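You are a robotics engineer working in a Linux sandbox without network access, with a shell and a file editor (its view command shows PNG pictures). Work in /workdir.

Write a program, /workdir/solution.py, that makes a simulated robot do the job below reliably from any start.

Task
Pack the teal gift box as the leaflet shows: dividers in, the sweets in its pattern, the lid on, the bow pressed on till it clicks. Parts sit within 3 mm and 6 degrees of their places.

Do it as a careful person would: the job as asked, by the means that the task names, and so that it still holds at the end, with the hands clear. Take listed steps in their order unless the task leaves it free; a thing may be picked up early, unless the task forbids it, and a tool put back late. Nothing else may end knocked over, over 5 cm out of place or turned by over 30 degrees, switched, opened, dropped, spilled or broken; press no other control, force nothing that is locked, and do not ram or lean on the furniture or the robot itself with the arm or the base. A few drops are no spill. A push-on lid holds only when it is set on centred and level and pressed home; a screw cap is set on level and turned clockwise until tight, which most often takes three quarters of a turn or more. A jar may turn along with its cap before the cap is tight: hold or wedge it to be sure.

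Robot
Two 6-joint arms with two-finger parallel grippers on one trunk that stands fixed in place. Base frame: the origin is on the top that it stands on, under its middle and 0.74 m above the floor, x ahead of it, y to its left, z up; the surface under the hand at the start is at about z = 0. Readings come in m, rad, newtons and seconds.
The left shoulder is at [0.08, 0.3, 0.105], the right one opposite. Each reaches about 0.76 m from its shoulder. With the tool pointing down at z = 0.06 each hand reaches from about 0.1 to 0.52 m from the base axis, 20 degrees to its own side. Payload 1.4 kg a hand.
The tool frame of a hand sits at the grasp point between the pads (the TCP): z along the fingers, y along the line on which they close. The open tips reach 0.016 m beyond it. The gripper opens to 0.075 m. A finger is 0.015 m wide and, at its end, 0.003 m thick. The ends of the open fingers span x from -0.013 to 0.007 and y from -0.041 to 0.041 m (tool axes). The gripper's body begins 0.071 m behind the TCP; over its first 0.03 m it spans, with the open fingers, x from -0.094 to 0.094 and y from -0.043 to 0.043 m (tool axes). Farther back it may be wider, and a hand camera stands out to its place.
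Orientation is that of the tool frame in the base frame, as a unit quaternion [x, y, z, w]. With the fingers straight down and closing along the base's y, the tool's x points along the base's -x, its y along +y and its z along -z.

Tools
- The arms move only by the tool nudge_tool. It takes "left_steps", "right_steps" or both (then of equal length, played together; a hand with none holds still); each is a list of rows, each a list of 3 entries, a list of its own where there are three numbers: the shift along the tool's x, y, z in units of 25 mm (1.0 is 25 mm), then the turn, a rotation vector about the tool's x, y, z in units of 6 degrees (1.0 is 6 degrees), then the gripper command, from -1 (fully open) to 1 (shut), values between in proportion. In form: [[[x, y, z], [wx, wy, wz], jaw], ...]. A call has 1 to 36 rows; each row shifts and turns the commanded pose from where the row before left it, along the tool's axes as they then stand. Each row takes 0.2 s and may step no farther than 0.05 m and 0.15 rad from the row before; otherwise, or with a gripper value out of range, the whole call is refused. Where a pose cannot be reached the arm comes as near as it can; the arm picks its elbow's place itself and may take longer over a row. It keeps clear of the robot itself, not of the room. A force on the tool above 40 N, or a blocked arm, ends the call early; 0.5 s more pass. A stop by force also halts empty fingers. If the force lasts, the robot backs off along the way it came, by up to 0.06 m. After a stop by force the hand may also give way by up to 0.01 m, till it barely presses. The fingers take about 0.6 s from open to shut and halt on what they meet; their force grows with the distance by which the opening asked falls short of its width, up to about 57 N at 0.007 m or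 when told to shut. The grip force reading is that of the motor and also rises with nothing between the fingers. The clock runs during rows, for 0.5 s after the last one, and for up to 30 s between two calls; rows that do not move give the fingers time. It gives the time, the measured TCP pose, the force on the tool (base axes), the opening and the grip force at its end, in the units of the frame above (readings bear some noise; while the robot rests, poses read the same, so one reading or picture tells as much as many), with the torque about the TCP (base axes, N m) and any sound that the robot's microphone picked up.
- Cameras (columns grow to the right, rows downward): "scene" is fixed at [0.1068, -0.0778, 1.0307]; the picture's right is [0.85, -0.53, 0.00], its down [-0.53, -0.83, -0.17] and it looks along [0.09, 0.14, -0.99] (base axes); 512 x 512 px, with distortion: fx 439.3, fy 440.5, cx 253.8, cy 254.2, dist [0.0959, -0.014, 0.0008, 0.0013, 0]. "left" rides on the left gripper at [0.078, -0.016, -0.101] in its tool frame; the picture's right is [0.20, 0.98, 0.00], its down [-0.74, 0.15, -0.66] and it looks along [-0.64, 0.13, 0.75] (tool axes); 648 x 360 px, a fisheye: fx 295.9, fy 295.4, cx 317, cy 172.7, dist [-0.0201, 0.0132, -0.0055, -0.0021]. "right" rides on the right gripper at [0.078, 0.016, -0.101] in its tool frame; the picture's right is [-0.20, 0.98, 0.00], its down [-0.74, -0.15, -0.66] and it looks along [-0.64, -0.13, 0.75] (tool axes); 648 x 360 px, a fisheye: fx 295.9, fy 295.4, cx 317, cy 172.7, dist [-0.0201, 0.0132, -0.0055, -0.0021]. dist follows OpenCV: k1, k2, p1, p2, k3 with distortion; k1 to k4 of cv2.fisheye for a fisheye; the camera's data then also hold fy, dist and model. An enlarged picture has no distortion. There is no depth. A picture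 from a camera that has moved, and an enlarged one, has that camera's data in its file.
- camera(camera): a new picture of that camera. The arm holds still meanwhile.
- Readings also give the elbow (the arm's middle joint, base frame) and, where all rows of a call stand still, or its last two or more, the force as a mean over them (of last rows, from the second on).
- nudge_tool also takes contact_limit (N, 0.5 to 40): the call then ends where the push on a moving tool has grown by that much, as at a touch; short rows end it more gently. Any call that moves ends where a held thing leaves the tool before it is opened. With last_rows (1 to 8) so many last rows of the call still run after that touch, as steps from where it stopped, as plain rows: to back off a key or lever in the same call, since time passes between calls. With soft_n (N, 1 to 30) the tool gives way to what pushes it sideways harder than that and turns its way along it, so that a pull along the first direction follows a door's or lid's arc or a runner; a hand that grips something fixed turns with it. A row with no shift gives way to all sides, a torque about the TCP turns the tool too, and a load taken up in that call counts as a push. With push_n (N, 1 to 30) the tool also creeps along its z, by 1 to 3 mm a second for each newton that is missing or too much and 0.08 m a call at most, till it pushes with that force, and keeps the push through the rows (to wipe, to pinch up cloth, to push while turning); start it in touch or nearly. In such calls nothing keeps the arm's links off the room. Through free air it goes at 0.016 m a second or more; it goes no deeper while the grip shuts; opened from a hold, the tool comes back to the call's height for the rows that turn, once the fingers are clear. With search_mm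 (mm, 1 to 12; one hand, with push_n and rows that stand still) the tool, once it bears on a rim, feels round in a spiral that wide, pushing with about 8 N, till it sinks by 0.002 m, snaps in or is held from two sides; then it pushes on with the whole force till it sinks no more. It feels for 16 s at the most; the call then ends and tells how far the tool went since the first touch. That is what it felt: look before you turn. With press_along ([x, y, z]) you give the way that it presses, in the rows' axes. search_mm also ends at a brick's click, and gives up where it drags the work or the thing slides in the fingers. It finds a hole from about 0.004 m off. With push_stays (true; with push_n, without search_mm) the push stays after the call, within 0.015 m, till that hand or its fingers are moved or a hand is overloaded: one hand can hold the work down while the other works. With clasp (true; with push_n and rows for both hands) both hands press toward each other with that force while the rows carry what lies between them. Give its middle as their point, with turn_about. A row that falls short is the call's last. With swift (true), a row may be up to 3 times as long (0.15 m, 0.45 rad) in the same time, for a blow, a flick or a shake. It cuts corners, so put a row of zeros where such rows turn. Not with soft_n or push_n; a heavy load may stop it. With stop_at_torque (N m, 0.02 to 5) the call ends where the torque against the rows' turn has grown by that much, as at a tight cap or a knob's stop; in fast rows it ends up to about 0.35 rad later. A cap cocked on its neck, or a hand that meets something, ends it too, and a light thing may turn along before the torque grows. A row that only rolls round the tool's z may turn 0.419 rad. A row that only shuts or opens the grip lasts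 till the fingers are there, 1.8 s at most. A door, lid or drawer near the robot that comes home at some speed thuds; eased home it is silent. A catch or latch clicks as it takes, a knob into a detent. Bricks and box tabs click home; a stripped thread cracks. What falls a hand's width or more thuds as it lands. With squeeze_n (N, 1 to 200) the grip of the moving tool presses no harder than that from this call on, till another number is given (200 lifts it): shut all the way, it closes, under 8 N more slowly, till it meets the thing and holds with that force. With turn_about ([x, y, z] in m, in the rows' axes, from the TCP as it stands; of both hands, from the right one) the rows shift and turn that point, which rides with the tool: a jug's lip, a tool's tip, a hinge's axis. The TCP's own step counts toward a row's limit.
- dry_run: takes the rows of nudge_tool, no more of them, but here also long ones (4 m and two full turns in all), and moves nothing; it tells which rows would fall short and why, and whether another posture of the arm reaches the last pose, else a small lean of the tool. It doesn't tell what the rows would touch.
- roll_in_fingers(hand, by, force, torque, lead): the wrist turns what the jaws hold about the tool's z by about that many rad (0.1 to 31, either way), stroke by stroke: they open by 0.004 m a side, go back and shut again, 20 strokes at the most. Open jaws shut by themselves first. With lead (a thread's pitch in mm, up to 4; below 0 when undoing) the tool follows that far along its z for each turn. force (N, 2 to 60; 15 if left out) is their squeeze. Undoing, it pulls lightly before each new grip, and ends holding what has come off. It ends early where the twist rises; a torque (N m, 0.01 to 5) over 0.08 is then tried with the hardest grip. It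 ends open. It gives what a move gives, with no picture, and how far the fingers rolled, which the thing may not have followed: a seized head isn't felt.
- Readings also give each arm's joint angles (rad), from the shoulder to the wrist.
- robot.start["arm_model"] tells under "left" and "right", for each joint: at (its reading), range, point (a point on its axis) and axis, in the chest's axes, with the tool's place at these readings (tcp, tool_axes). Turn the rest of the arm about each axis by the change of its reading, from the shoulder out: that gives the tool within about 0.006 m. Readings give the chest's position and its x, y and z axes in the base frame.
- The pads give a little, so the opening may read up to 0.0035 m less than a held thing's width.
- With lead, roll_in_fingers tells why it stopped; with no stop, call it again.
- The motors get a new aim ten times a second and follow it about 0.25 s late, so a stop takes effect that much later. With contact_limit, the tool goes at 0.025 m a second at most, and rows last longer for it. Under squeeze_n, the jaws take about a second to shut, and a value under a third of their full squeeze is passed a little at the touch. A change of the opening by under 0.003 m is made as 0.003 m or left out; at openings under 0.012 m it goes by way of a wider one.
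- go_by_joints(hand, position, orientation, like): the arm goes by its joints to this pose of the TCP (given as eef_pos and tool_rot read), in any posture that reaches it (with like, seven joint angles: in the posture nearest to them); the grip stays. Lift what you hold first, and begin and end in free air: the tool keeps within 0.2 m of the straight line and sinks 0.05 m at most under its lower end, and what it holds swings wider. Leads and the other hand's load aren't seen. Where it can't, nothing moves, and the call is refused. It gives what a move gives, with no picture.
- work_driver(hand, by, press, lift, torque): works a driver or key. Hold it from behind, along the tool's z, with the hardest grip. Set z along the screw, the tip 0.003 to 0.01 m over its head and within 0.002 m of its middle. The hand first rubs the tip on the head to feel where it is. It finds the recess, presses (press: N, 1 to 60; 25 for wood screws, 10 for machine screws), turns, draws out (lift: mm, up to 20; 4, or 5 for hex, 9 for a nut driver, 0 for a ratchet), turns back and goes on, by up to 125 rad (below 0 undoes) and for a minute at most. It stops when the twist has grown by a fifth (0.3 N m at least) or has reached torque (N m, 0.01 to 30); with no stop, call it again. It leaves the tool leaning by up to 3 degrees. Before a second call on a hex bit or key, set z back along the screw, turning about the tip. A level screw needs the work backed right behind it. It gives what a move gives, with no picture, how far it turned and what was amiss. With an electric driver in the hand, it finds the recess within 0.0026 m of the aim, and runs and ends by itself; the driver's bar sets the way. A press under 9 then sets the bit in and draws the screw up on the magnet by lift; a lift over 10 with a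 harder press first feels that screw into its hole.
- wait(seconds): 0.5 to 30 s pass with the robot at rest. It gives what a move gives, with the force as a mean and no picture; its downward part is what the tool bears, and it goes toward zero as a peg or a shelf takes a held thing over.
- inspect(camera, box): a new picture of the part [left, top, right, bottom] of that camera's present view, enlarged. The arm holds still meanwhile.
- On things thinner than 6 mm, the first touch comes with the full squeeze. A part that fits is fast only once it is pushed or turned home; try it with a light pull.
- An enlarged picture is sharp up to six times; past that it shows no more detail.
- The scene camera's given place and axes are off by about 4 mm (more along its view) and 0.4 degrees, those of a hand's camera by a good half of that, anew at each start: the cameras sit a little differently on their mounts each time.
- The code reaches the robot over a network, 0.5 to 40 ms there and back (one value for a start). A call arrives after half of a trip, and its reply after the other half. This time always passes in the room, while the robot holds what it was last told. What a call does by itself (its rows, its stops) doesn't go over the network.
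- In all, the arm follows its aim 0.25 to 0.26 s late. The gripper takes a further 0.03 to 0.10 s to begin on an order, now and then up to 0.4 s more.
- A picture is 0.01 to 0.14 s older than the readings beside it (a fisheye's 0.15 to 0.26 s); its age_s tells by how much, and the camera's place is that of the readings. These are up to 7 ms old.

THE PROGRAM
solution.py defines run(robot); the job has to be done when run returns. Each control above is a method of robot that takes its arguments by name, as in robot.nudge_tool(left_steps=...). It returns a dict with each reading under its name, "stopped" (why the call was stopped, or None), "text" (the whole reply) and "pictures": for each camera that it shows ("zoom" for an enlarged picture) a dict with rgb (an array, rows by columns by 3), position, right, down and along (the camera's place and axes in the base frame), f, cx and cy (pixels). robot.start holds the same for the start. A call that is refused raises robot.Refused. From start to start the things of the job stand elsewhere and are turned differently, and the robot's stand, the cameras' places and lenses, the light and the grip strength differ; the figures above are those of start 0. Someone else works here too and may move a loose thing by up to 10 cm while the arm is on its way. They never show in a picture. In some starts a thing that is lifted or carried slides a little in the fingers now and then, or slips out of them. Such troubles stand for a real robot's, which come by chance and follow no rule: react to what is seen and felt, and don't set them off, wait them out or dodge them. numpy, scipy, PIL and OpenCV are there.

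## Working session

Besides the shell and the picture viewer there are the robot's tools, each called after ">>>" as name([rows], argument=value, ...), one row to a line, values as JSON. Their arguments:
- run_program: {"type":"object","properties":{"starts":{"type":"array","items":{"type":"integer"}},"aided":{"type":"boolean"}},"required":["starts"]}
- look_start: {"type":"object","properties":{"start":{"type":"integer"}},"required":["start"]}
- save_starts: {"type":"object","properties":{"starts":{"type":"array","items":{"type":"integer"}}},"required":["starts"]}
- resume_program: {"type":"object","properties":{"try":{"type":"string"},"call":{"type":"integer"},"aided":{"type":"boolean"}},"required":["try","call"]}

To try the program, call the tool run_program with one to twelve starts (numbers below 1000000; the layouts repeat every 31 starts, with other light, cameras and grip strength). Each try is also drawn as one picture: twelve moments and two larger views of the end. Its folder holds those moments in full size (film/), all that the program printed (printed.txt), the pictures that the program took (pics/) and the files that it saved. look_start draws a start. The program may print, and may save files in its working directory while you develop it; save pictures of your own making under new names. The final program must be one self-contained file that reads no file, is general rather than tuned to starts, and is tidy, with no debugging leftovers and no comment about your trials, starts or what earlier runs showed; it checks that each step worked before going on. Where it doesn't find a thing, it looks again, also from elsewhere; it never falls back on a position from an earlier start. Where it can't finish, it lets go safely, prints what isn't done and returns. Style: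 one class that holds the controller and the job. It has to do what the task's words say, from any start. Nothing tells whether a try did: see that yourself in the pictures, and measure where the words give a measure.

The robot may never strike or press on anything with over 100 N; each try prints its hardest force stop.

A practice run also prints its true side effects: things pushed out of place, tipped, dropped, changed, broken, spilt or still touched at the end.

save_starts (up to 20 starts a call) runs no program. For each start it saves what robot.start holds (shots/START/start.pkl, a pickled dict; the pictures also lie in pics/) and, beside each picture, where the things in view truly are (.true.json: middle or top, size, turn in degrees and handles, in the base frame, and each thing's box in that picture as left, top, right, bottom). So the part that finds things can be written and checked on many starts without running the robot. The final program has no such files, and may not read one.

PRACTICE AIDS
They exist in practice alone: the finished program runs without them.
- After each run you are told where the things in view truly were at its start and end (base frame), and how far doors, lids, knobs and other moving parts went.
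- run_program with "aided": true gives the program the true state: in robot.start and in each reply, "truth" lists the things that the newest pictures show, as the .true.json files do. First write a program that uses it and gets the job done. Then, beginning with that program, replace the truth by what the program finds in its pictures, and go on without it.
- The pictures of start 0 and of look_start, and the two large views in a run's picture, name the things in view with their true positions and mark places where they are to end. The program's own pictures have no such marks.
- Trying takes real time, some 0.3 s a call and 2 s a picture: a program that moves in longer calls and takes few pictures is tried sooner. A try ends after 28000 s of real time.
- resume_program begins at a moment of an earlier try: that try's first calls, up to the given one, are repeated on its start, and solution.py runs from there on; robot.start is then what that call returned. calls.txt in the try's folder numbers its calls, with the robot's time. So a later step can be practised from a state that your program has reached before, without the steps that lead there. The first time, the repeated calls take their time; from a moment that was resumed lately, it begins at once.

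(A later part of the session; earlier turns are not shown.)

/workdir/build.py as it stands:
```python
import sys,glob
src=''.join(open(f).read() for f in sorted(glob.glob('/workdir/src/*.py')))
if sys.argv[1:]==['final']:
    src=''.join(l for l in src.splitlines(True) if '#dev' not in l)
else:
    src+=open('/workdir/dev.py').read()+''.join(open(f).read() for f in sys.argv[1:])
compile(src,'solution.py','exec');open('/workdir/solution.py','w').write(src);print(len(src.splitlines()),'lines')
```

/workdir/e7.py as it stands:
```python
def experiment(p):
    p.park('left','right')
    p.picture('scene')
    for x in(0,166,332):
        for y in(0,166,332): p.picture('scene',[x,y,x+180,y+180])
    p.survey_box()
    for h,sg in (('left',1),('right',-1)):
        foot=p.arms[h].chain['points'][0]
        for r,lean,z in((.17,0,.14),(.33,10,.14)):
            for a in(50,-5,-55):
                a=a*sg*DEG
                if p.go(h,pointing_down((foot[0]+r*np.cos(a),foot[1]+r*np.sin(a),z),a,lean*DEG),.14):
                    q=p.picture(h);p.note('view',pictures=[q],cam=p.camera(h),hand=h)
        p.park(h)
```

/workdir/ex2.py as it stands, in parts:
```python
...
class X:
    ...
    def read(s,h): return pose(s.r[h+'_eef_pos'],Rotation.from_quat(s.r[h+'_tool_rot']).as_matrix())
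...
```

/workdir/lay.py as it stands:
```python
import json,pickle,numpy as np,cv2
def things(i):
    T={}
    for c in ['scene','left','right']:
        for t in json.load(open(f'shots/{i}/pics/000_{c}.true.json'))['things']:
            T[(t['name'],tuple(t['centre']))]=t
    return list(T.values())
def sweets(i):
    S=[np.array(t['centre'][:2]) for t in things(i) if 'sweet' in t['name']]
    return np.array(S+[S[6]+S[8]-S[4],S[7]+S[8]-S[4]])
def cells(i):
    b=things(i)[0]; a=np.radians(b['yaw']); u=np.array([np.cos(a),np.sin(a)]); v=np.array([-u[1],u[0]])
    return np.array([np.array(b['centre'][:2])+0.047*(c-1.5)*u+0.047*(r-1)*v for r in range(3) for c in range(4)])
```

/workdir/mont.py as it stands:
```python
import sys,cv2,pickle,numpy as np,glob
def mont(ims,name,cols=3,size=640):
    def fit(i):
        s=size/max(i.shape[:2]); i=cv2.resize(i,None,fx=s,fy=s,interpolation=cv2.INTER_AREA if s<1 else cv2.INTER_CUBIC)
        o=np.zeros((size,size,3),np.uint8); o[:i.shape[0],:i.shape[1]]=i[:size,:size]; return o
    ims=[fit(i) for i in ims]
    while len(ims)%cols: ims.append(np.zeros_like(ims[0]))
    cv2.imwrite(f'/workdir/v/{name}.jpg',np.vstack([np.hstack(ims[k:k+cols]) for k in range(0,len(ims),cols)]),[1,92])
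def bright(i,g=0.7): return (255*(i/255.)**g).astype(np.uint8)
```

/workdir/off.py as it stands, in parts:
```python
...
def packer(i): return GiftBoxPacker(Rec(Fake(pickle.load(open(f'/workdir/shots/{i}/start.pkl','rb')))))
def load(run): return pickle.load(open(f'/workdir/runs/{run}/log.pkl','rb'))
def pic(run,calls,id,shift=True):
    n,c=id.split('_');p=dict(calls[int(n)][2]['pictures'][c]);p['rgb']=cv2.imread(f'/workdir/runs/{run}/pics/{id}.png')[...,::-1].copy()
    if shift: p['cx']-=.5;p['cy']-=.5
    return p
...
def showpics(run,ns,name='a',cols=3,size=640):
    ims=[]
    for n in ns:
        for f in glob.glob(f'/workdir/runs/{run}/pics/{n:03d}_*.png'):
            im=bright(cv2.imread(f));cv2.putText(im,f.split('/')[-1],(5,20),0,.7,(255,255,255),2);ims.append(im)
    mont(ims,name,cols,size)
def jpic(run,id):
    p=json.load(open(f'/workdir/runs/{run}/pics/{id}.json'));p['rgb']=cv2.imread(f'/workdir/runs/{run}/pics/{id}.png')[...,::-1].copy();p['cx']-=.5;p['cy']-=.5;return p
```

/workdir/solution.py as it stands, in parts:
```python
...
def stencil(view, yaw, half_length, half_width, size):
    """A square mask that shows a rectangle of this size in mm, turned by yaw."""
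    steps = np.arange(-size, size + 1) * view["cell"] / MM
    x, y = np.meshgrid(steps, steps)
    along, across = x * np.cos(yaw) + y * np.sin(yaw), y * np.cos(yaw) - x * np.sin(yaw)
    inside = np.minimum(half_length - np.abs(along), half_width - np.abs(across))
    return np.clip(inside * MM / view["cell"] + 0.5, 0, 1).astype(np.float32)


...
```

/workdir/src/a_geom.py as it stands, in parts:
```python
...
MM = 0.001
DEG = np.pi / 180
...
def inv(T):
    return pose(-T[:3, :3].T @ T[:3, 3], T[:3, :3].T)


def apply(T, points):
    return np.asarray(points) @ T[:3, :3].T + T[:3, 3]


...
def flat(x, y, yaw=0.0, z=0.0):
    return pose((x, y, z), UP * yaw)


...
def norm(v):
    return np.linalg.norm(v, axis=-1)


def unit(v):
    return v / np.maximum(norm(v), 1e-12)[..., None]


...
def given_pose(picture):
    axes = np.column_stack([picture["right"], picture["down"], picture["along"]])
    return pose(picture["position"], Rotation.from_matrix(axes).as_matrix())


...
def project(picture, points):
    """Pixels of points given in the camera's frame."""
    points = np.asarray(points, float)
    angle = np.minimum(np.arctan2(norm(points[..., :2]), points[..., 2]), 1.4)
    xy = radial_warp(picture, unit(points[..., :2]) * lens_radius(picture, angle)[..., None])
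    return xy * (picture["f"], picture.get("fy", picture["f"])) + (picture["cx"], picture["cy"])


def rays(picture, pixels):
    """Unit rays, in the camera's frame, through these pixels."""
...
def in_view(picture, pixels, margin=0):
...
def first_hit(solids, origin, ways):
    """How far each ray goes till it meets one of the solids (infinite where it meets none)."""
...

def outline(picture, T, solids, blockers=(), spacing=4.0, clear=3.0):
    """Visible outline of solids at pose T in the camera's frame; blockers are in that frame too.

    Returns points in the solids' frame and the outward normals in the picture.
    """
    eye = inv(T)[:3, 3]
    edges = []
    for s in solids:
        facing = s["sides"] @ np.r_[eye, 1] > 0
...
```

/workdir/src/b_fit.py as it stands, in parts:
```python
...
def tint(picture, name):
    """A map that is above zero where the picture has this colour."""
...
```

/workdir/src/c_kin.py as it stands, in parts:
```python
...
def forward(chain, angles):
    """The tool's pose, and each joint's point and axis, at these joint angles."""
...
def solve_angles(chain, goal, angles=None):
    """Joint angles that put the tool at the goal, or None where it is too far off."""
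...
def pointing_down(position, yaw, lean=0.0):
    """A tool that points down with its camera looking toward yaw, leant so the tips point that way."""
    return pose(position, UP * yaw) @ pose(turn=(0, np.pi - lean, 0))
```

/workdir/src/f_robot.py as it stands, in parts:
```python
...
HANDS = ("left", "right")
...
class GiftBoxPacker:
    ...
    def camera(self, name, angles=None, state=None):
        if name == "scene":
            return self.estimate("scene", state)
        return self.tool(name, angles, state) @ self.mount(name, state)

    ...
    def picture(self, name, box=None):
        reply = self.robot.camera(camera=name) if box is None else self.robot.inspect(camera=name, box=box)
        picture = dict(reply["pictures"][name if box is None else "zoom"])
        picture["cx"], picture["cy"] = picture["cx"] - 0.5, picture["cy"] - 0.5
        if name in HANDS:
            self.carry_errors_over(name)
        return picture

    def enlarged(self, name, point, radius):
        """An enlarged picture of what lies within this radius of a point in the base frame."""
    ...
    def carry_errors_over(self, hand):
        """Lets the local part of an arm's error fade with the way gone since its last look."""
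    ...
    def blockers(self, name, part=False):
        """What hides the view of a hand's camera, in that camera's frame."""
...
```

>>> run_program(starts=[53,35,46,38])

```text
start 53: the program ran to its end; ended at 89 s after 41 calls; force stops 0; side effects: none; picture: runs/012_start53/film.png
truly, at the start (base frame, m): teal gift box middle [0.214, -0.061, 0.013], turned 38.0 degrees; long divider middle [0.22, 0.178, 0.017], turned -73.0 degrees; long divider middle [0.254, 0.188, 0.017], turned -73.0 degrees; short divider middle [0.287, 0.198, 0.017], turned -73.0 degrees; short divider middle [0.321, 0.208, 0.017], turned -73.0 degrees; short divider middle [0.354, 0.218, 0.017], turned -73.0 degrees; chocolate sweet middle [0.24, -0.301, 0.019], turned -109.0 degrees; chocolate sweet middle [0.22, -0.358, 0.019], turned -72.0 degrees; chocolate sweet middle [0.201, -0.415, 0.019], turned -35.0 degrees; chocolate sweet middle [0.182, -0.471, 0.019], turned 2.0 degrees; coconut sweet middle [0.296, -0.32, 0.019], turned -72.0 degrees; coconut sweet middle [0.277, -0.377, 0.019], turned -35.0 degrees; coconut sweet middle [0.258, -0.434, 0.019], turned 2.0 degrees; coconut sweet middle [0.238, -0.491, 0.019], turned 39.0 degrees; pink sweet middle [0.353, -0.34, 0.019], turned -35.0 degrees; pink sweet middle [0.334, -0.396, 0.019], turned 2.0 degrees
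truly, at the end (base frame, m): teal gift box middle [0.214, -0.061, 0.013], turned 38.0 degrees; long divider middle [0.22, 0.178, 0.017], turned -73.0 degrees; long divider middle [0.254, 0.188, 0.017], turned -73.0 degrees; short divider middle [0.287, 0.198, 0.017], turned -73.0 degrees; short divider middle [0.321, 0.208, 0.017], turned -73.0 degrees; short divider middle [0.354, 0.218, 0.017], turned -73.0 degrees; chocolate sweet middle [0.24, -0.301, 0.019], turned -109.0 degrees; chocolate sweet middle [0.22, -0.358, 0.019], turned -72.0 degrees; chocolate sweet middle [0.201, -0.415, 0.019], turned -35.0 degrees; chocolate sweet middle [0.182, -0.471, 0.019], turned 2.0 degrees; coconut sweet middle [0.296, -0.32, 0.019], turned -72.0 degrees; coconut sweet middle [0.277, -0.377, 0.019], turned -35.0 degrees; coconut sweet middle [0.258, -0.434, 0.019], turned 2.0 degrees; coconut sweet middle [0.238, -0.491, 0.019], turned 39.0 degrees; pink sweet middle [0.353, -0.34, 0.019], turned -35.0 degrees; pink sweet middle [0.334, -0.396, 0.019], turned 2.0 degrees
real 71 s cpu 1

start 35: the program ran to its end; ended at 85 s after 41 calls; force stops 0; side effects: none; picture: runs/012_start35/film.png
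truly, at the start (base frame, m): teal gift box middle [0.249, 0.219, 0.013], turned 133.0 degrees; long divider middle [0.143, 0.488, 0.017], turned -98.0 degrees; long divider middle [0.177, 0.484, 0.017], turned -98.0 degrees; short divider middle [0.212, 0.479, 0.017], turned -98.0 degrees; short divider middle [0.247, 0.474, 0.017], turned -98.0 degrees; short divider middle [0.281, 0.469, 0.017], turned -98.0 degrees; chocolate sweet middle [0.193, 0.005, 0.019], turned -88.0 degrees; chocolate sweet middle [0.196, -0.055, 0.019], turned -51.0 degrees; chocolate sweet middle [0.198, -0.115, 0.019], turned -14.0 degrees; chocolate sweet middle [0.201, -0.175, 0.019], turned 23.0 degrees; coconut sweet middle [0.253, 0.007, 0.019], turned -51.0 degrees; coconut sweet middle [0.256, -0.053, 0.019], turned -14.0 degrees; coconut sweet middle [0.258, -0.113, 0.019], turned 23.0 degrees; coconut sweet middle [0.261, -0.173, 0.019], turned 60.0 degrees; pink sweet middle [0.313, 0.009, 0.019], turned -14.0 degrees; pink sweet middle [0.316, -0.051, 0.019], turned 23.0 degrees
truly, at the end (base frame, m): teal gift box middle [0.249, 0.219, 0.013], turned 133.0 degrees; long divider middle [0.143, 0.488, 0.017], turned -98.0 degrees; long divider middle [0.177, 0.484, 0.017], turned -98.0 degrees; short divider middle [0.212, 0.479, 0.017], turned -98.0 degrees; short divider middle [0.247, 0.474, 0.017], turned -98.0 degrees; short divider middle [0.281, 0.469, 0.017], turned -98.0 degrees; chocolate sweet middle [0.193, 0.005, 0.019], turned -88.0 degrees; chocolate sweet middle [0.196, -0.055, 0.019], turned -51.0 degrees; chocolate sweet middle [0.198, -0.115, 0.019], turned -14.0 degrees; chocolate sweet middle [0.201, -0.175, 0.019], turned 23.0 degrees; coconut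 sweet middle [0.253, 0.007, 0.019], turned -51.0 degrees; coconut sweet middle [0.256, -0.053, 0.019], turned -14.0 degrees; coconut sweet middle [0.258, -0.113, 0.019], turned 23.0 degrees; coconut sweet middle [0.261, -0.173, 0.019], turned 60.0 degrees; pink sweet middle [0.313, 0.009, 0.019], turned -14.0 degrees; pink sweet middle [0.316, -0.051, 0.019], turned 23.0 degrees
real 69 s cpu 1

start 46: the program ran to its end; ended at 89 s after 41 calls; force stops 0; side effects: none; picture: runs/012_start46/film.png
truly, at the start (base frame, m): teal gift box middle [0.252, 0.186, 0.013], turned 88.0 degrees; long divider middle [0.143, 0.427, 0.017], turned -77.0 degrees; long divider middle [0.177, 0.434, 0.017], turned -77.0 degrees; short divider middle [0.211, 0.442, 0.017], turned -77.0 degrees; short divider middle [0.246, 0.45, 0.017], turned -77.0 degrees; short divider middle [0.28, 0.457, 0.017], turned -77.0 degrees; chocolate sweet middle [0.168, 0.02, 0.019], turned -89.0 degrees; chocolate sweet middle [0.168, -0.04, 0.019], turned -52.0 degrees; chocolate sweet middle [0.169, -0.1, 0.019], turned -15.0 degrees; chocolate sweet middle [0.17, -0.16, 0.019], turned 22.0 degrees; coconut sweet middle [0.228, 0.02, 0.019], turned -52.0 degrees; coconut sweet middle [0.228, -0.04, 0.019], turned -15.0 degrees; coconut sweet middle [0.229, -0.1, 0.019], turned 22.0 degrees; coconut sweet middle [0.23, -0.16, 0.019], turned 59.0 degrees; pink sweet middle [0.288, 0.021, 0.019], turned -15.0 degrees; pink sweet middle [0.288, -0.039, 0.019], turned 22.0 degrees
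truly, at the end (base frame, m): teal gift box middle [0.252, 0.186, 0.013], turned 88.0 degrees; long divider middle [0.143, 0.427, 0.017], turned -77.0 degrees; long divider middle [0.177, 0.434, 0.017], turned -77.0 degrees; short divider middle [0.211, 0.442, 0.017], turned -77.0 degrees; short divider middle [0.246, 0.45, 0.017], turned -77.0 degrees; short divider middle [0.28, 0.457, 0.017], turned -77.0 degrees; chocolate sweet middle [0.168, 0.02, 0.019], turned -89.0 degrees; chocolate sweet middle [0.168, -0.04, 0.019], turned -52.0 degrees; chocolate sweet middle [0.169, -0.1, 0.019], turned -15.0 degrees; chocolate sweet middle [0.17, -0.16, 0.019], turned 22.0 degrees; coconut sweet middle [0.228, 0.02, 0.019], turned -52.0 degrees; coconut sweet middle [0.228, -0.04, 0.019], turned -15.0 degrees; coconut sweet middle [0.229, -0.1, 0.019], turned 22.0 degrees; coconut sweet middle [0.23, -0.16, 0.019], turned 59.0 degrees; pink sweet middle [0.288, 0.021, 0.019], turned -15.0 degrees; pink sweet middle [0.288, -0.039, 0.019], turned 22.0 degrees
real 73 s cpu 1

start 38: the program ran to its end; ended at 89 s after 41 calls; force stops 0; side effects: none; picture: runs/012_start38/film.png
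truly, at the start (base frame, m): teal gift box middle [0.228, 0.124, 0.013], turned 77.0 degrees; long divider middle [0.184, 0.367, 0.017], turned -87.0 degrees; long divider middle [0.219, 0.369, 0.017], turned -87.0 degrees; short divider middle [0.253, 0.371, 0.017], turned -87.0 degrees; short divider middle [0.288, 0.373, 0.017], turned -87.0 degrees; short divider middle [0.323, 0.375, 0.017], turned -87.0 degrees; chocolate sweet middle [0.239, -0.107, 0.019], turned -91.0 degrees; chocolate sweet middle [0.238, -0.167, 0.019], turned -54.0 degrees; chocolate sweet middle [0.237, -0.227, 0.019], turned -17.0 degrees; chocolate sweet middle [0.236, -0.287, 0.019], turned 20.0 degrees; coconut sweet middle [0.299, -0.108, 0.019], turned -54.0 degrees; coconut sweet middle [0.298, -0.168, 0.019], turned -17.0 degrees; coconut sweet middle [0.297, -0.228, 0.019], turned 20.0 degrees; coconut sweet middle [0.296, -0.288, 0.019], turned 57.0 degrees; pink sweet middle [0.359, -0.109, 0.019], turned -17.0 degrees; pink sweet middle [0.358, -0.169, 0.019], turned 20.0 degrees
truly, at the end (base frame, m): teal gift box middle [0.228, 0.124, 0.013], turned 77.0 degrees; long divider middle [0.184, 0.367, 0.017], turned -87.0 degrees; long divider middle [0.219, 0.369, 0.017], turned -87.0 degrees; short divider middle [0.253, 0.371, 0.017], turned -87.0 degrees; short divider middle [0.288, 0.373, 0.017], turned -87.0 degrees; short divider middle [0.323, 0.375, 0.017], turned -87.0 degrees; chocolate sweet middle [0.239, -0.107, 0.019], turned -91.0 degrees; chocolate sweet middle [0.238, -0.167, 0.019], turned -54.0 degrees; chocolate sweet middle [0.237, -0.227, 0.019], turned -17.0 degrees; chocolate sweet middle [0.236, -0.287, 0.019], turned 20.0 degrees; coconut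 sweet middle [0.299, -0.108, 0.019], turned -54.0 degrees; coconut sweet middle [0.298, -0.168, 0.019], turned -17.0 degrees; coconut sweet middle [0.297, -0.228, 0.019], turned 20.0 degrees; coconut sweet middle [0.296, -0.288, 0.019], turned 57.0 degrees; pink sweet middle [0.359, -0.109, 0.019], turned -17.0 degrees; pink sweet middle [0.358, -0.169, 0.019], turned 20.0 degrees
real 72 s cpu 1
```

```bash
cd /workdir; cat > src/e_find.py <<'E'


# ---------------------------------------------------------------- finding things anywhere on the table

TABLE = (np.array([-0.03, -0.62]), np.array([0.60, 0.68]))


def top_view(pictures, height, cell, bounds=TABLE):
    """Pictures laid flat on a level plane, the sharpest on top: rows run along y, columns along x."""
    xs, ys = (np.arange(low, high, cell) for low, high in zip(*bounds))
    points = np.stack(np.broadcast_arrays(xs[None], ys[:, None], height), -1)
    rgb, sharpness = np.zeros(points.shape, np.uint8), np.zeros(points.shape[:2])
    for picture in pictures:
        local = apply(inv(picture["camera"]), points[::4, ::4])
        pixels, depth = (cv2.resize(a, None, fx=4, fy=4)[2:len(ys) + 2, 2:len(xs) + 2]
                         for a in (np.pad(b, ((0, 1), (0, 1), (0, 0)), "edge").astype(np.float32)
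                                   for b in (project(picture, local), local)))
        sharp = picture["f"] / norm(depth) ** 2 * in_view(picture, pixels, 2) * (depth[..., 2] > 0.3 * norm(depth))
        if "hidden" in picture:
            sharp *= cv2.remap(picture["hidden"], pixels, None, cv2.INTER_NEAREST) == 0
        better = sharp > sharpness
        rgb[better] = cv2.remap(picture["rgb"], pixels, None, cv2.INTER_LINEAR)[better]
        sharpness[better] = sharp[better]
    seen = sharpness > 0
    rgb[~seen] = np.median(rgb[seen], axis=0) if seen.any() else 0
    return {"rgb": rgb, "seen": seen, "points": points + np.r_[cell / 2, cell / 2, 0], "cell": cell}


def stencil(view, yaw, half_length, half_width, size):
    """A square mask that shows a rectangle of this size in mm, turned by yaw."""
    steps = np.arange(-size, size + 1) * view["cell"] / MM
    x, y = np.meshgrid(steps, steps)
    along, across = x * np.cos(yaw) + y * np.sin(yaw), y * np.cos(yaw) - x * np.sin(yaw)
    inside = np.minimum(half_length - np.abs(along), half_width - np.abs(across))
    return np.clip(inside * MM / view["cell"] + 0.5, 0, 1).astype(np.float32)


def ring_mean(view, values, inner, outer):
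    """The mean of the values between two radii, in mm, around each place."""
    steps = np.arange(-int(outer * MM / view["cell"]), int(outer * MM / view["cell"]) + 1) * view["cell"] / MM
    radius = np.hypot(*np.meshgrid(steps, steps))
    mask = ((radius >= inner) & (radius <= outer)).astype(np.float32)
    return cv2.filter2D(values.astype(np.float32), -1, mask / mask.sum())


def peaks(view, score, least, apart):
    """Indices of the best places that are this many mm apart, the best first."""
    top = (score > least) & (score == ndimage.maximum_filter(score, 5))
    kept = []
    for spot in sorted(zip(*np.nonzero(top)), key=lambda spot: -score[spot]):
        if all(norm(np.subtract(spot, other)) * view["cell"] > apart * MM for other in kept):
            kept.append(spot)
    return kept


def find_box(pictures):
    """The pose at which the box's rim best suits the teal in the pictures."""
    view = top_view(pictures, 0.015, 3 * MM)
    teal = (tint(view, "teal") > 0).astype(np.float32)
    best = (0.25, [])
    for yaw in np.arange(0, np.pi, 3 * DEG):
        inner, outer, around = (stencil(view, yaw, 99 + k, 75.5 + k, 50) for k in (-10, 0, 12))
        rim, ring = outer - inner, around - outer
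        score = cv2.filter2D(teal, -1, rim / rim.sum() - ring / ring.sum(), borderType=cv2.BORDER_CONSTANT)
        spot = np.unravel_index(score.argmax(), score.shape)
        if score[spot] > best[0]:
            best = (score[spot], [flat(*view["points"][spot][:2], yaw)])
    return {"box": best[1]}


def find_gold(pictures):
    """Dividers, as long streaks of gold, and the lid's stud, as a small patch of it."""
    found = {"long": [], "short": [], "lid": []}
    view = top_view(pictures, 0.019, MM)
    labels, _ = ndimage.label(ndimage.binary_closing(tint(view, "gold") > 0, iterations=2))
    for label, window in enumerate(ndimage.find_objects(labels), 1):
        points = view["points"][window][labels[window] == label][:, :2]
        if len(points) < 200:
            continue
        middle, sizes, angle = cv2.minAreaRect((points / MM).astype(np.float32))
        yaw = (angle + 90 * (sizes[1] > sizes[0])) * DEG
        for kind, length in (("long", 184), ("short", 137)):
            if -12 < max(sizes) - length < 28 and min(sizes) < 32:
                found[kind].append(flat(*np.array(middle) * MM, yaw, 0.008))
    view = top_view(pictures, 0.041, MM)
    gold = tint(view, "gold") > 0
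    score = ring_mean(view, gold, 0, 6.5) - 3 * ring_mean(view, gold, 14, 40)
    found["lid"] = [flat(*view["points"][spot][:2]) for spot in peaks(view, score, 0.5, 30)]
    return found


def find_bow(pictures):
    view = top_view(pictures, 0.012, 1.5 * MM)
    red = tint(view, "red") > 0
    score = ring_mean(view, red, 0, 23) - ring_mean(view, red, 29, 36)
    return {"bow": [flat(*view["points"][spot][:2]) for spot in peaks(view, score, 0.5, 50)]}


def find_sweets(pictures, bounds=TABLE):
    """Sweets, as round patches that are dark, pink or speckled."""
    view = top_view(pictures, 0.02, MM, bounds)
    red, green, blue = np.moveaxis(cv2.GaussianBlur(view["rgb"].astype(np.float32), (0, 0), 1.5), 2, 0)
    shade = np.log(red + green + blue + 30)
    dark = (shade < ndimage.median_filter(shade[::8, ::8], 9).repeat(8, 0).repeat(8, 1)[
        :shade.shape[0], :shade.shape[1]] - 0.45) & (red > green)
    pink = ((red - green) / (red + green + 12) > 0.2) & (blue > 0.9 * green) & ~dark
    fine = np.log(view["rgb"].sum(2, dtype=np.float32) + 30)
    grain = cv2.medianBlur(np.abs(fine - cv2.medianBlur(fine, 5)), 5)
    speckled = (grain > max(0.012, 2.5 * np.median(grain[view["seen"]]))) & ~dark & ~pink
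    speckled &= (tint(view, "teal") < 0) & (tint(view, "gold") < 0)
    found = {}
    for kind, mask in (("chocolate", dark), ("pink", pink), ("coconut", speckled)):
        score = (ring_mean(view, mask, 0, 11) + ring_mean(view, mask, 0, 16)) / 2 - ring_mean(view, mask, 20, 28)
        found[kind] = [flat(*view["points"][spot][:2], 0, 0.004) for spot in peaks(view, score, 0.5, 30)]
        view[kind] = score  #dev
    find_sweets.view = view  #dev
    return found
E
cat >> src/f_robot.py <<'E'
E
python - <<'E'
import re
s=open('/workdir/src/f_robot.py').read()
s=s.replace('''        if name in HANDS:
            self.carry_errors_over(name)
        return picture
''','''        if name in HANDS:
            self.carry_errors_over(name)
        picture["camera"] = self.camera(name)
        return picture
''')
open('/workdir/src/f_robot.py','w').write(s)
s=open('/workdir/src/a_geom.py').read()
s=s.replace('''def outline(picture''','''def shadow(picture, blockers):
    """A mask of the pixels that these solids, given in the camera's frame, hide or come close to."""
    height, width = picture["rgb"].shape[:2]
    pixels = np.stack(np.meshgrid(np.arange(2, width, 4), np.arange(2, height, 4)), -1)
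    hidden = np.isfinite(first_hit(blockers, np.zeros(3), rays(picture, pixels).reshape(-1, 3)))
    hidden = ndimage.binary_dilation(hidden.reshape(pixels.shape[:2]))
    return cv2.resize(hidden.astype(np.uint8), (width, height), interpolation=cv2.INTER_NEAREST)


def outline(picture''')
open('/workdir/src/a_geom.py','w').write(s)
E
python build.py e7.py
cat > t12.py <<'E'
exec(open('off.py').read())
import lay,time
ims=[]
for s in (53,35,46,38):
    run=f'012_start{s}';calls,notes,_=load(run);P=packer(s%31)
    tiles=[pic(run,calls,'%03d_zoom'%i) for i in range(len(calls)) if calls[i][0]=='inspect'][:9]
    for p in tiles:p['camera']=given_pose(p)
    hv=[]
    for n,tag,k in notes:
        if tag=='view':
            p=pic(run,calls,k['pictures'][0]);p['camera']=k['cam'];p['hidden']=shadow(p,P.blockers(k['hand']));hv.append(p)
    for pics in (tiles,hv):
        t=time.time();F={}
        for f in(find_box,find_gold,find_bow,find_sweets):F.update(f(pics))
        print(s,{k:len(v) for k,v in F.items()},round(time.time()-t,1))
        v=find_sweets.view;im=bright(v['rgb'][...,::-1]).copy()
        for k,L in F.items():
            for T in L:
                u=((T[:2,3]-TABLE[0])/MM).astype(int);cv2.putText(im,k[:3],tuple(u.tolist()),0,.7,(255,0,0),2);cv2.circle(im,tuple(u.tolist()),3,(0,255,0),-1)
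        ims.append(im)
cv2.imwrite('v/a.jpg',cv2.resize(np.vstack([np.hstack(ims[0:4]),np.hstack(ims[4:])]),None,fx=.7,fy=.7,interpolation=cv2.INTER_AREA))
E
python t12.py
```

```text
1017 lines[ WARN:0@0.370] global loadsave.cpp:275 findDecoder imread_('/workdir/runs/012_start53/pics/015_left.png'): can't open/read file: check file path/integrity
Traceback (most recent call last):
  File "/workdir/t12.py", line 11, in <module>
    p=pic(run,calls,k['pictures'][0]);p['camera']=k['cam'];p['hidden']=shadow(p,P.blockers(k['hand']));hv.append(p)
  File "<string>", line 11, in pic
TypeError: 'NoneType' object is not subscriptable
```

View /workdir/v/a.jpg

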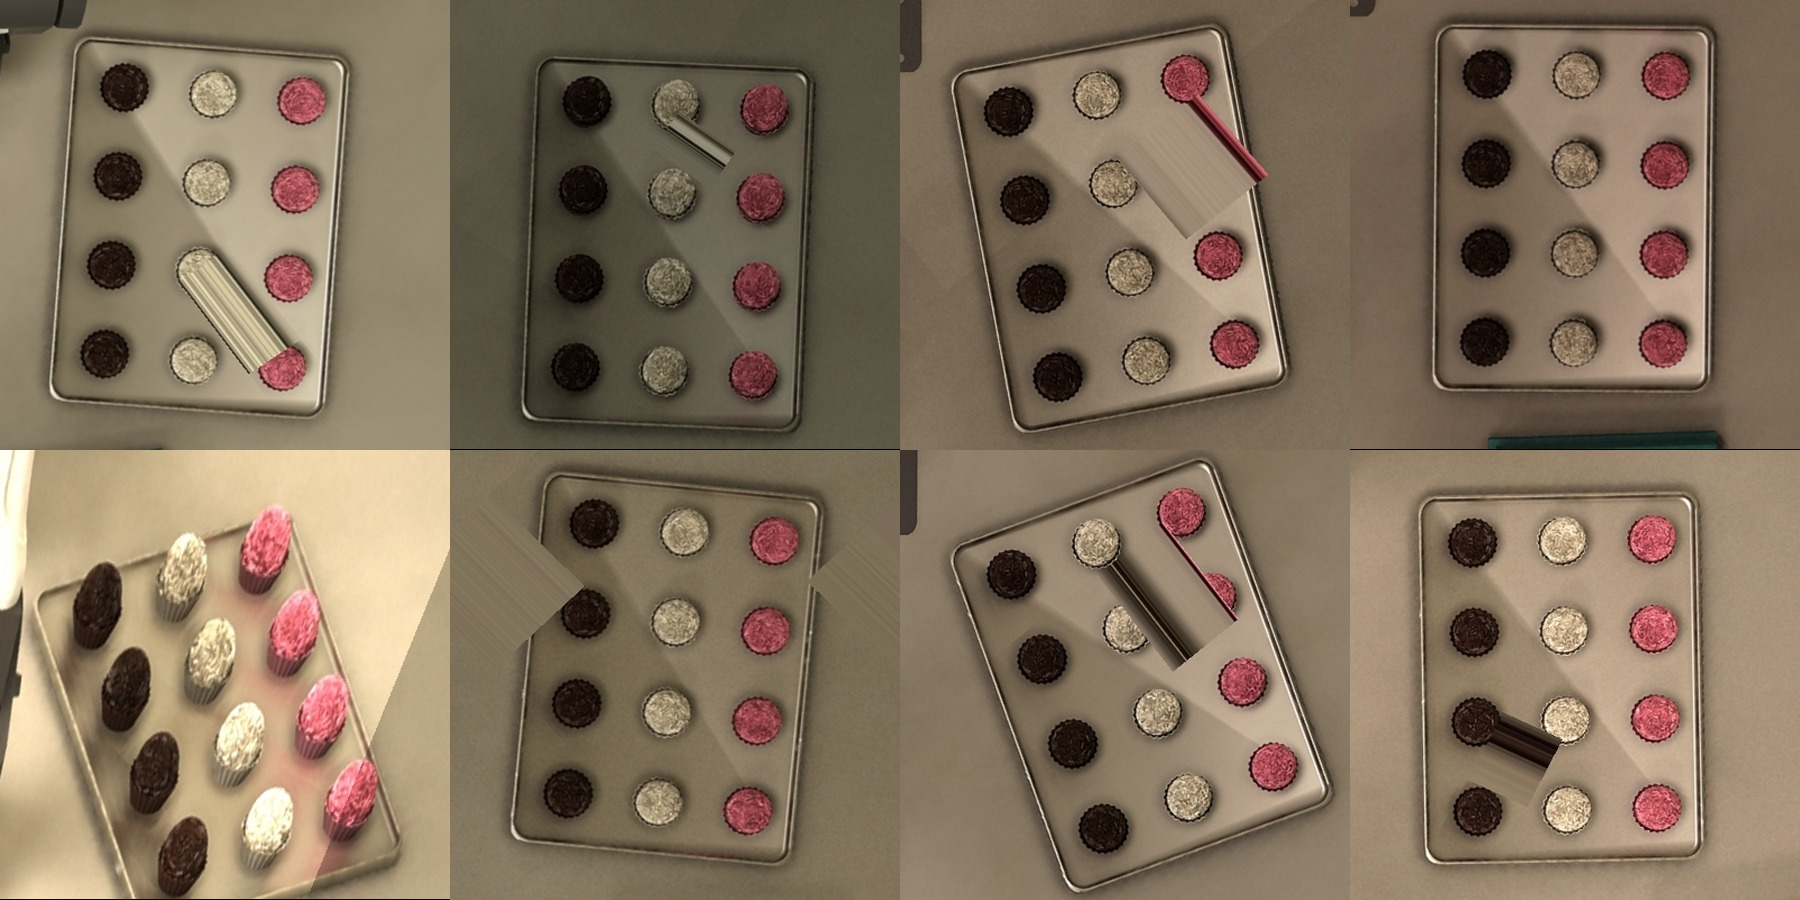

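```bash
cd /workdir; ls runs/012_start53/pics | grep png | tr '\n' ' '; head -18 runs/012_start53/calls.txt | tr '\n' ';'; python -c "
exec(open('off.py').read())
calls,notes,_=load('012_start53')
for i,c in enumerate(calls[:17]): print(i,c[0],c[2]['t'],len(c[1].get('left_steps',[])),c[2]['text'][:90].replace('\n',' '))
"
```

```text
000_left.png 000_right.png 000_scene.png 002_scene.png 003_zoom.png 004_zoom.png 005_zoom.png 006_zoom.png 007_zoom.png 008_zoom.png 009_zoom.png 010_zoom.png 011_zoom.png 012_scene.png 013_zoom.png 016_left.png 018_left.png 021_left.png 025_left.png 028_left.png 031_left.png 035_right.png 038_right.png 040_right.png 044_right.png 047_right.png 049_right.png 1 5.0 s nudge_tool;2 5.0 s camera;3 5.1 s inspect;4 5.1 s inspect;5 5.2 s inspect;6 5.2 s inspect;7 5.2 s inspect;8 5.3 s inspect;9 5.3 s inspect;10 5.3 s inspect;11 5.4 s inspect;12 5.4 s camera;13 5.7 s inspect;14 10.6 s nudge_tool;15 10.6 s camera;16 15.2 s nudge_tool;17 15.2 s camera;18 20.0 s nudge_tool;0 start 0.0 0 t: 0.0 left_eef_pos: [0.3953, 0.2957, 0.1131] left_tool_rot: [-0.002, 1.0, -0.004, -0.011]
1 nudge_tool 5.0 22 t: 5.0 left_eef_pos: [0.0425, 0.5012, 0.111] left_tool_rot: [0.738, -0.675, 0.0, 0.0] leftTraceback (most recent call last):
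  File "<string>", line 4, in <module>
    for i,c in enumerate(calls[:17]): print(i,c[0],c[2]['t'],len(c[1].get('left_steps',[])),c[2]['text'][:90].replace('\n',' '))
                                                   ~~~~^^^^^
KeyError: 't'
```

```bash
cd /workdir; python - <<'E'
s=open('off.py').read()
s=s.replace('''p['rgb']=cv2.imread(f'/workdir/runs/{run}/pics/{id}.png')[...,::-1].copy()
    if shift''','''p['rgb']=cv2.imread(picfile(run,calls,id))[...,::-1].copy()
    if shift''')
s=s.replace('def pic(run','''def picfile(run,calls,id):
    ids=['%03d_%s'%(i,c) for i,x in enumerate(calls) for c in sorted(x[2]['pictures'])]
    fs=sorted(glob.glob(f'/workdir/runs/{run}/pics/*.png'),key=lambda f:(int(f.split('/')[-1].split('_')[0]),f))
    assert len(fs)==len(ids),(len(fs),len(ids))
    return fs[ids.index(id)]
def pic(run''',1)
s=s.replace('''    ims=[]
    for n in ns:
        for f in glob.glob(f'/workdir/runs/{run}/pics/{n:03d}_*.png'):
            im=bright(cv2.imread(f));cv2.putText(im,f.split('/')[-1],(5,20),0,.7,(255,255,255),2);ims.append(im)
''','''    ims=[];calls=load(run)[0]
    for n in ns:
        for c in calls[n][2]['pictures']:
            im=bright(cv2.imread(picfile(run,calls,'%03d_%s'%(n,c))));cv2.putText(im,str(n),(5,20),0,.7,(255,255,255),2);ims.append(im)
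''')
open('off.py','w').write(s)
E
python t12.py
```

```text
53 {'box': 1, 'long': 1, 'short': 5, 'lid': 2, 'bow': 1, 'chocolate': 28, 'pink': 4, 'coconut': 7} 2.1
53 {'box': 1, 'long': 2, 'short': 1, 'lid': 2, 'bow': 1, 'chocolate': 24, 'pink': 4, 'coconut': 6} 2.8
35 {'box': 1, 'long': 0, 'short': 3, 'lid': 1, 'bow': 1, 'chocolate': 18, 'pink': 4, 'coconut': 5} 2.1
35 {'box': 1, 'long': 1, 'short': 4, 'lid': 1, 'bow': 1, 'chocolate': 17, 'pink': 4, 'coconut': 6} 2.8
46 {'box': 1, 'long': 1, 'short': 3, 'lid': 1, 'bow': 1, 'chocolate': 16, 'pink': 2, 'coconut': 9} 2.1
46 {'box': 1, 'long': 1, 'short': 4, 'lid': 2, 'bow': 1, 'chocolate': 22, 'pink': 4, 'coconut': 5} 2.8
38 {'box': 1, 'long': 2, 'short': 3, 'lid': 1, 'bow': 1, 'chocolate': 20, 'pink': 4, 'coconut': 4} 2.1
38 {'box': 1, 'long': 2, 'short': 3, 'lid': 1, 'bow': 1, 'chocolate': 18, 'pink': 5, 'coconut': 7} 2.8
```

View /workdir/v/a.jpg

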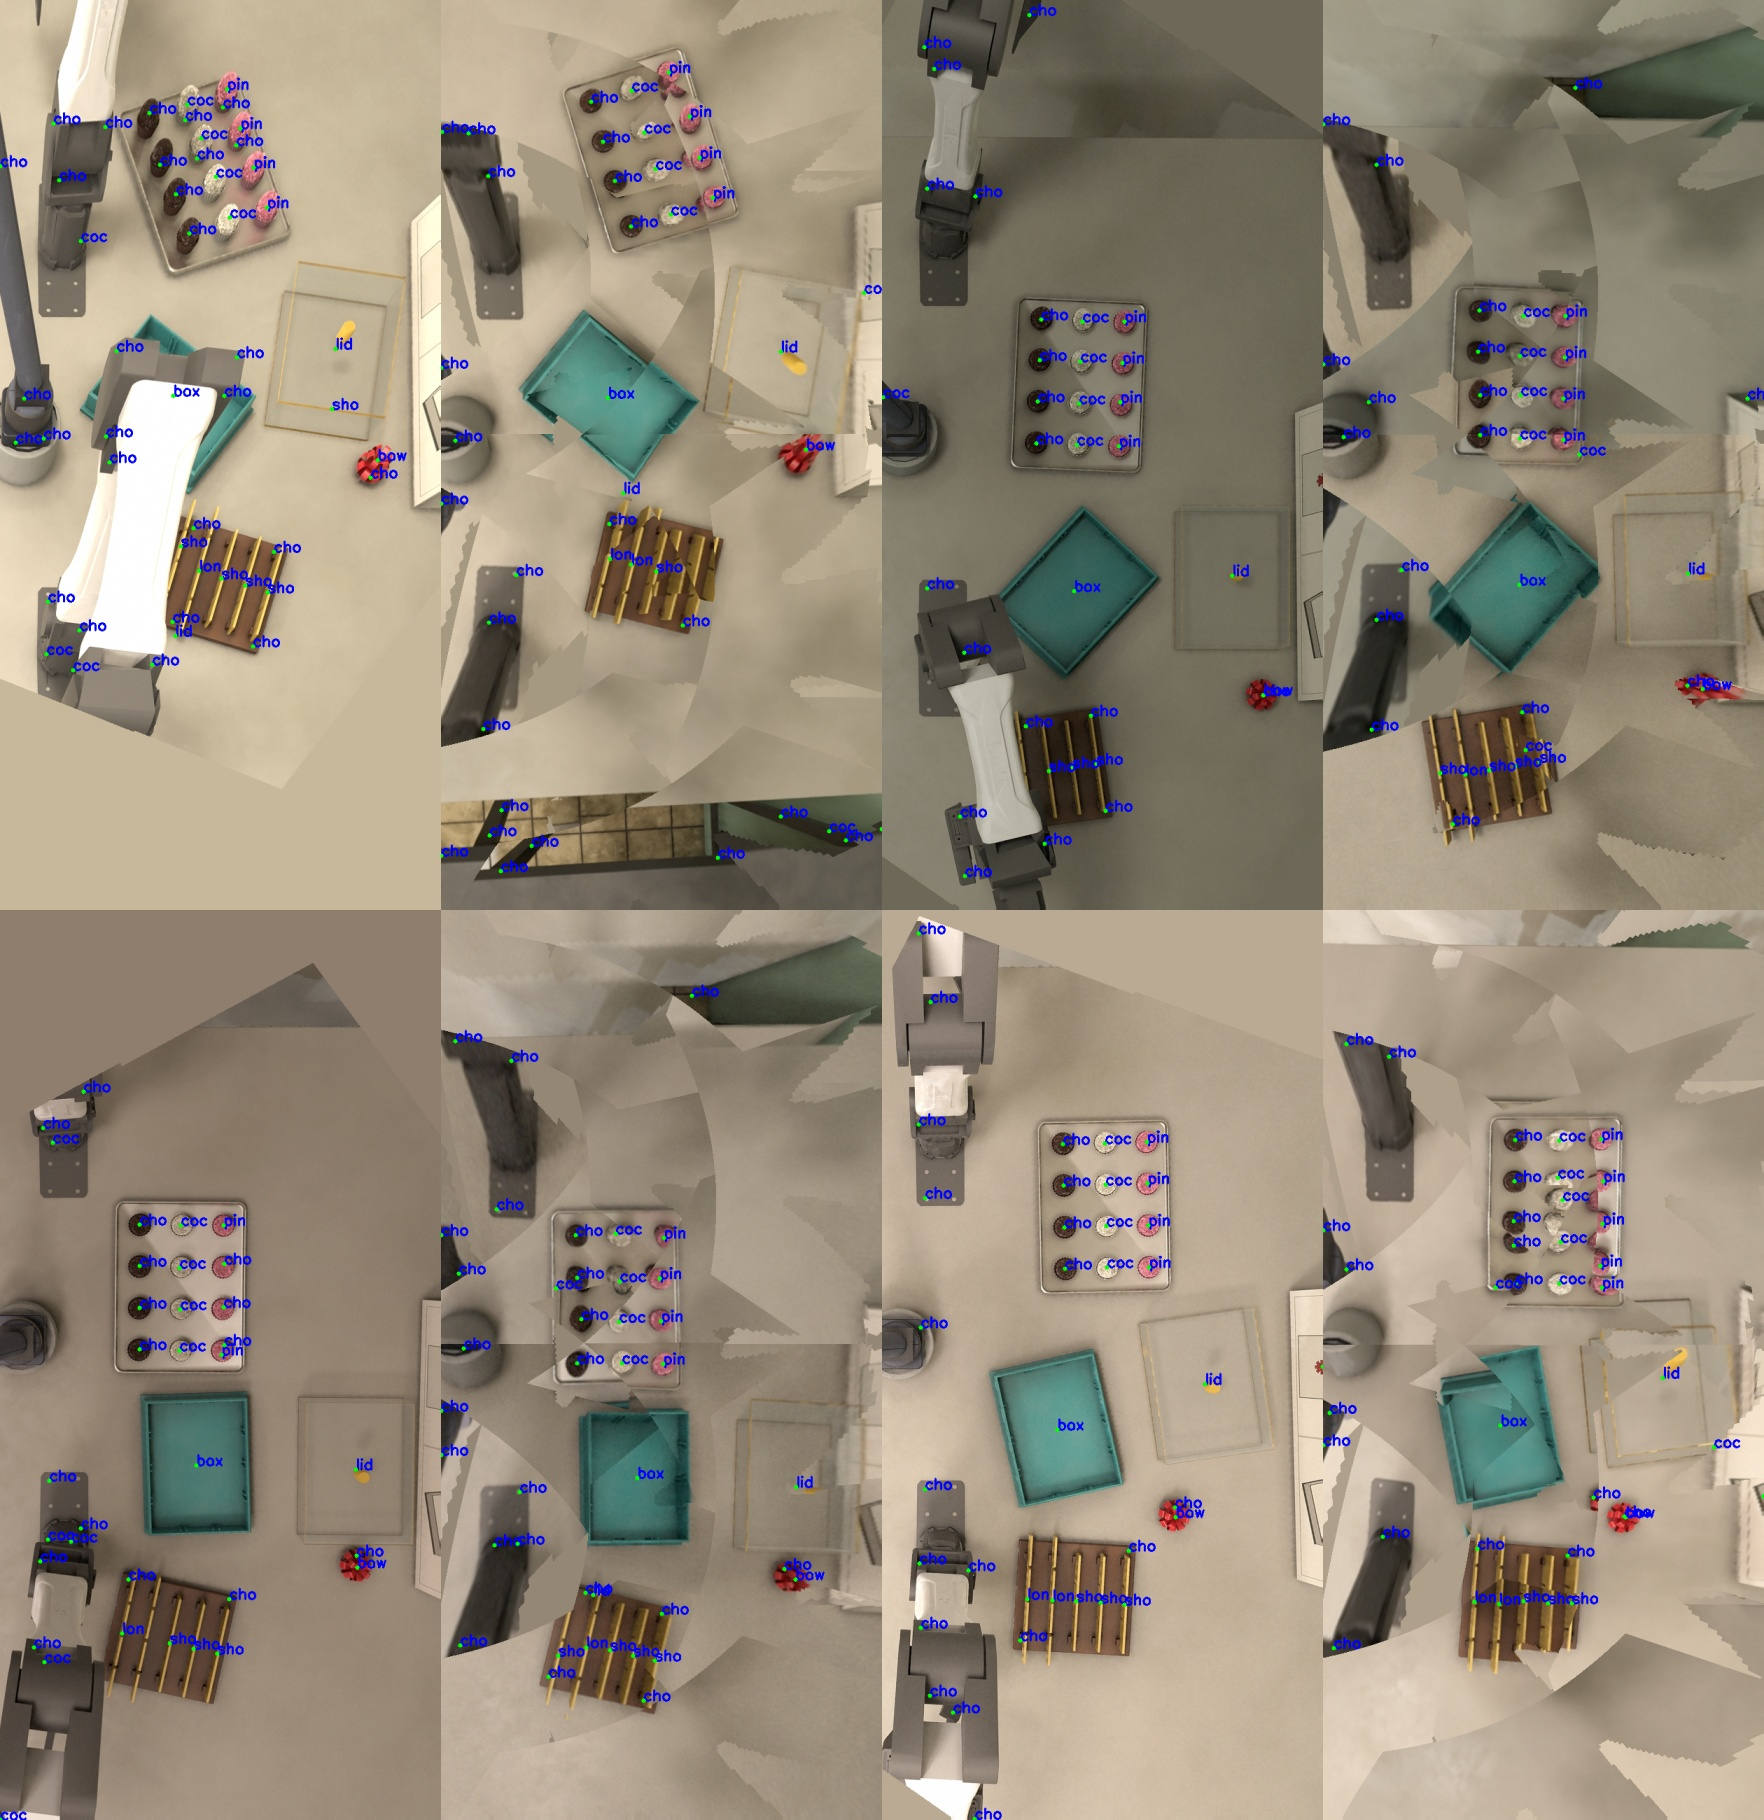

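```bash
cd /workdir; cat > t13.py <<'E'
exec(open('off.py').read())
import lay
np.set_printoptions(precision=2)
Ps=[packer(i) for i in range(31)]
print(np.array([P.camera('scene')[:3,3] for P in Ps]).T)
print(Ps[0].arms['left'].chain['range'].T,Ps[0].arms['right'].chain['range'].T,Ps[0].arms['left'].chain['points'])
def segdist(o,P,a,b):
    S=np.linspace(a,b,8);w=unit(P-o);d=S[:,None]-o
    return norm(np.cross(d,w[None])).min(0)
for yaw in(75,95,115,135,160):
  for r in(.14,.2,.3,.4):
    bad=[]
    for i,P in enumerate(Ps):
        pts=[np.array(t['centre'])+s*np.array([np.cos(t['yaw']*DEG),np.sin(t['yaw']*DEG),0])*(.09 if 'long' in t['name'] or 'box' in t['name'] else .07 if 'short' in t['name'] else 0) for t in lay.things(i) for s in(-1,1)]
        pts=np.array(pts);o=P.camera('scene')[:3,3];hid=0
        for h in HANDS:
            c=P.arms[h].chain;f=c['points'][0];a=np.sign(f[1])*yaw*DEG
            q=solve_angles(c,pointing_down((f[0]+r*np.cos(a),f[1]+r*np.sin(a),.11),a))
            if q is None: hid=99;continue
            T,J,_=forward(c,q);J=np.vstack([J,apply(T,(0,0,-.06))])
            hid+=(np.min([segdist(o,pts,a,b) for a,b in zip(J,J[1:])],0)<.045).sum()
        if hid: bad.append(f'{i}:{hid}')
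    print(yaw,r,' '.join(bad))
E
python t13.py
```

```text
[[ 0.11  0.05 -0.05 -0.31 -0.09  0.14  0.05  0.12  0.11 -0.21  0.01 -0.12 -0.01  0.04 -0.1   0.13 -0.04 -0.09 -0.03 -0.11  0.12  0.11 -0.11  0.03 -0.1   0.12  0.15  0.14  0.1   0.1  -0.13]
 [-0.08  0.17  0.05  0.87  0.04  0.13  0.22 -0.08  0.05  0.27 -0.12  0.74  0.13  0.22 -0.05  0.44  0.16 -0.01  0.01  0.4  -0.11  0.24 -0.8   0.09  0.44  0.36  0.06 -0.    0.18  0.07  0.3 ]
 [ 1.03  1.04  1.03  1.48  1.41  1.05  1.03  1.03  1.04  1.33  1.05  1.08  1.43  0.99  1.41  1.02  1.01  1.    1.46  1.45  1.04  0.99  0.63  1.05  1.37  1.04  1.08  1.06  1.02  1.05  1.4 ]]
[[-2.58 -1.54  0.03 -1.54  0.03 -2.06]
 [ 3.02  2.06  3.05  1.54  3.11  2.06]] [[-2.58 -1.54  0.03 -1.54  0.03 -2.06]
 [ 3.02  2.06  3.05  1.54  3.11  2.06]] [[0.06 0.3  0.06]
 [0.08 0.3  0.1 ]
 [0.19 0.3  0.34]
 [0.45 0.3  0.35]
 [0.48 0.3  0.28]
 [0.44 0.3  0.24]]
75 0.14 3:4 4:4 9:3 10:1 11:2 12:3 14:5 15:2 17:1 18:6 19:2 22:22 24:6 30:5
75 0.2 3:4 4:4 9:3 10:1 11:3 12:3 14:5 15:2 17:1 18:6 19:2 22:26 24:7 30:4
75 0.3 3:4 4:3 9:3 10:1 11:3 12:3 14:5 15:2 18:6 19:4 22:15 24:6 30:4
75 0.4 4:3 9:1 10:1 12:3 14:4 15:2 18:6 19:4 22:10 24:5 30:3
95 0.14 3:2 4:2 9:3 11:1 12:1 14:4 17:3 18:3 19:2 22:13 24:2 30:2
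95 0.2 3:2 4:2 9:2 11:1 12:1 14:4 17:1 18:3 22:20 24:2 30:1
95 0.3 3:2 4:1 9:2 11:1 12:1 14:3 18:3 22:27 24:3 30:1
95 0.4 12:1 14:2 18:2 22:14 24:1
115 0.14 0:1 4:3 9:3 14:2 16:2 17:5 18:2 19:2 22:8 30:1
115 0.2 4:2 9:1 14:2 17:1 18:2 22:8
115 0.3 18:1 22:6
115 0.4 
135 0.14 0:2 4:3 6:1 9:2 11:1 12:1 14:2 16:2 17:5 18:1 21:1 22:9 30:1
135 0.2 4:2 14:2 17:1 18:1 22:8
135 0.3 22:3
135 0.4 
160 0.14 0:2 3:1 4:3 6:3 7:1 9:3 10:1 11:1 12:1 14:4 16:2 17:4 19:1 21:2 22:11 23:1
160 0.2 4:2 14:2 17:1 22:8
160 0.3 
160 0.4 
```

```bash
cd /workdir; python - <<'E'
from mont import *
mont([cv2.imread(f'shots/{i}/pics/000_scene.png') for i in (3,4,9,11,12,14,18,19,22,24,30,15)],'a',4,400)
E
```

```text
(no output)
```

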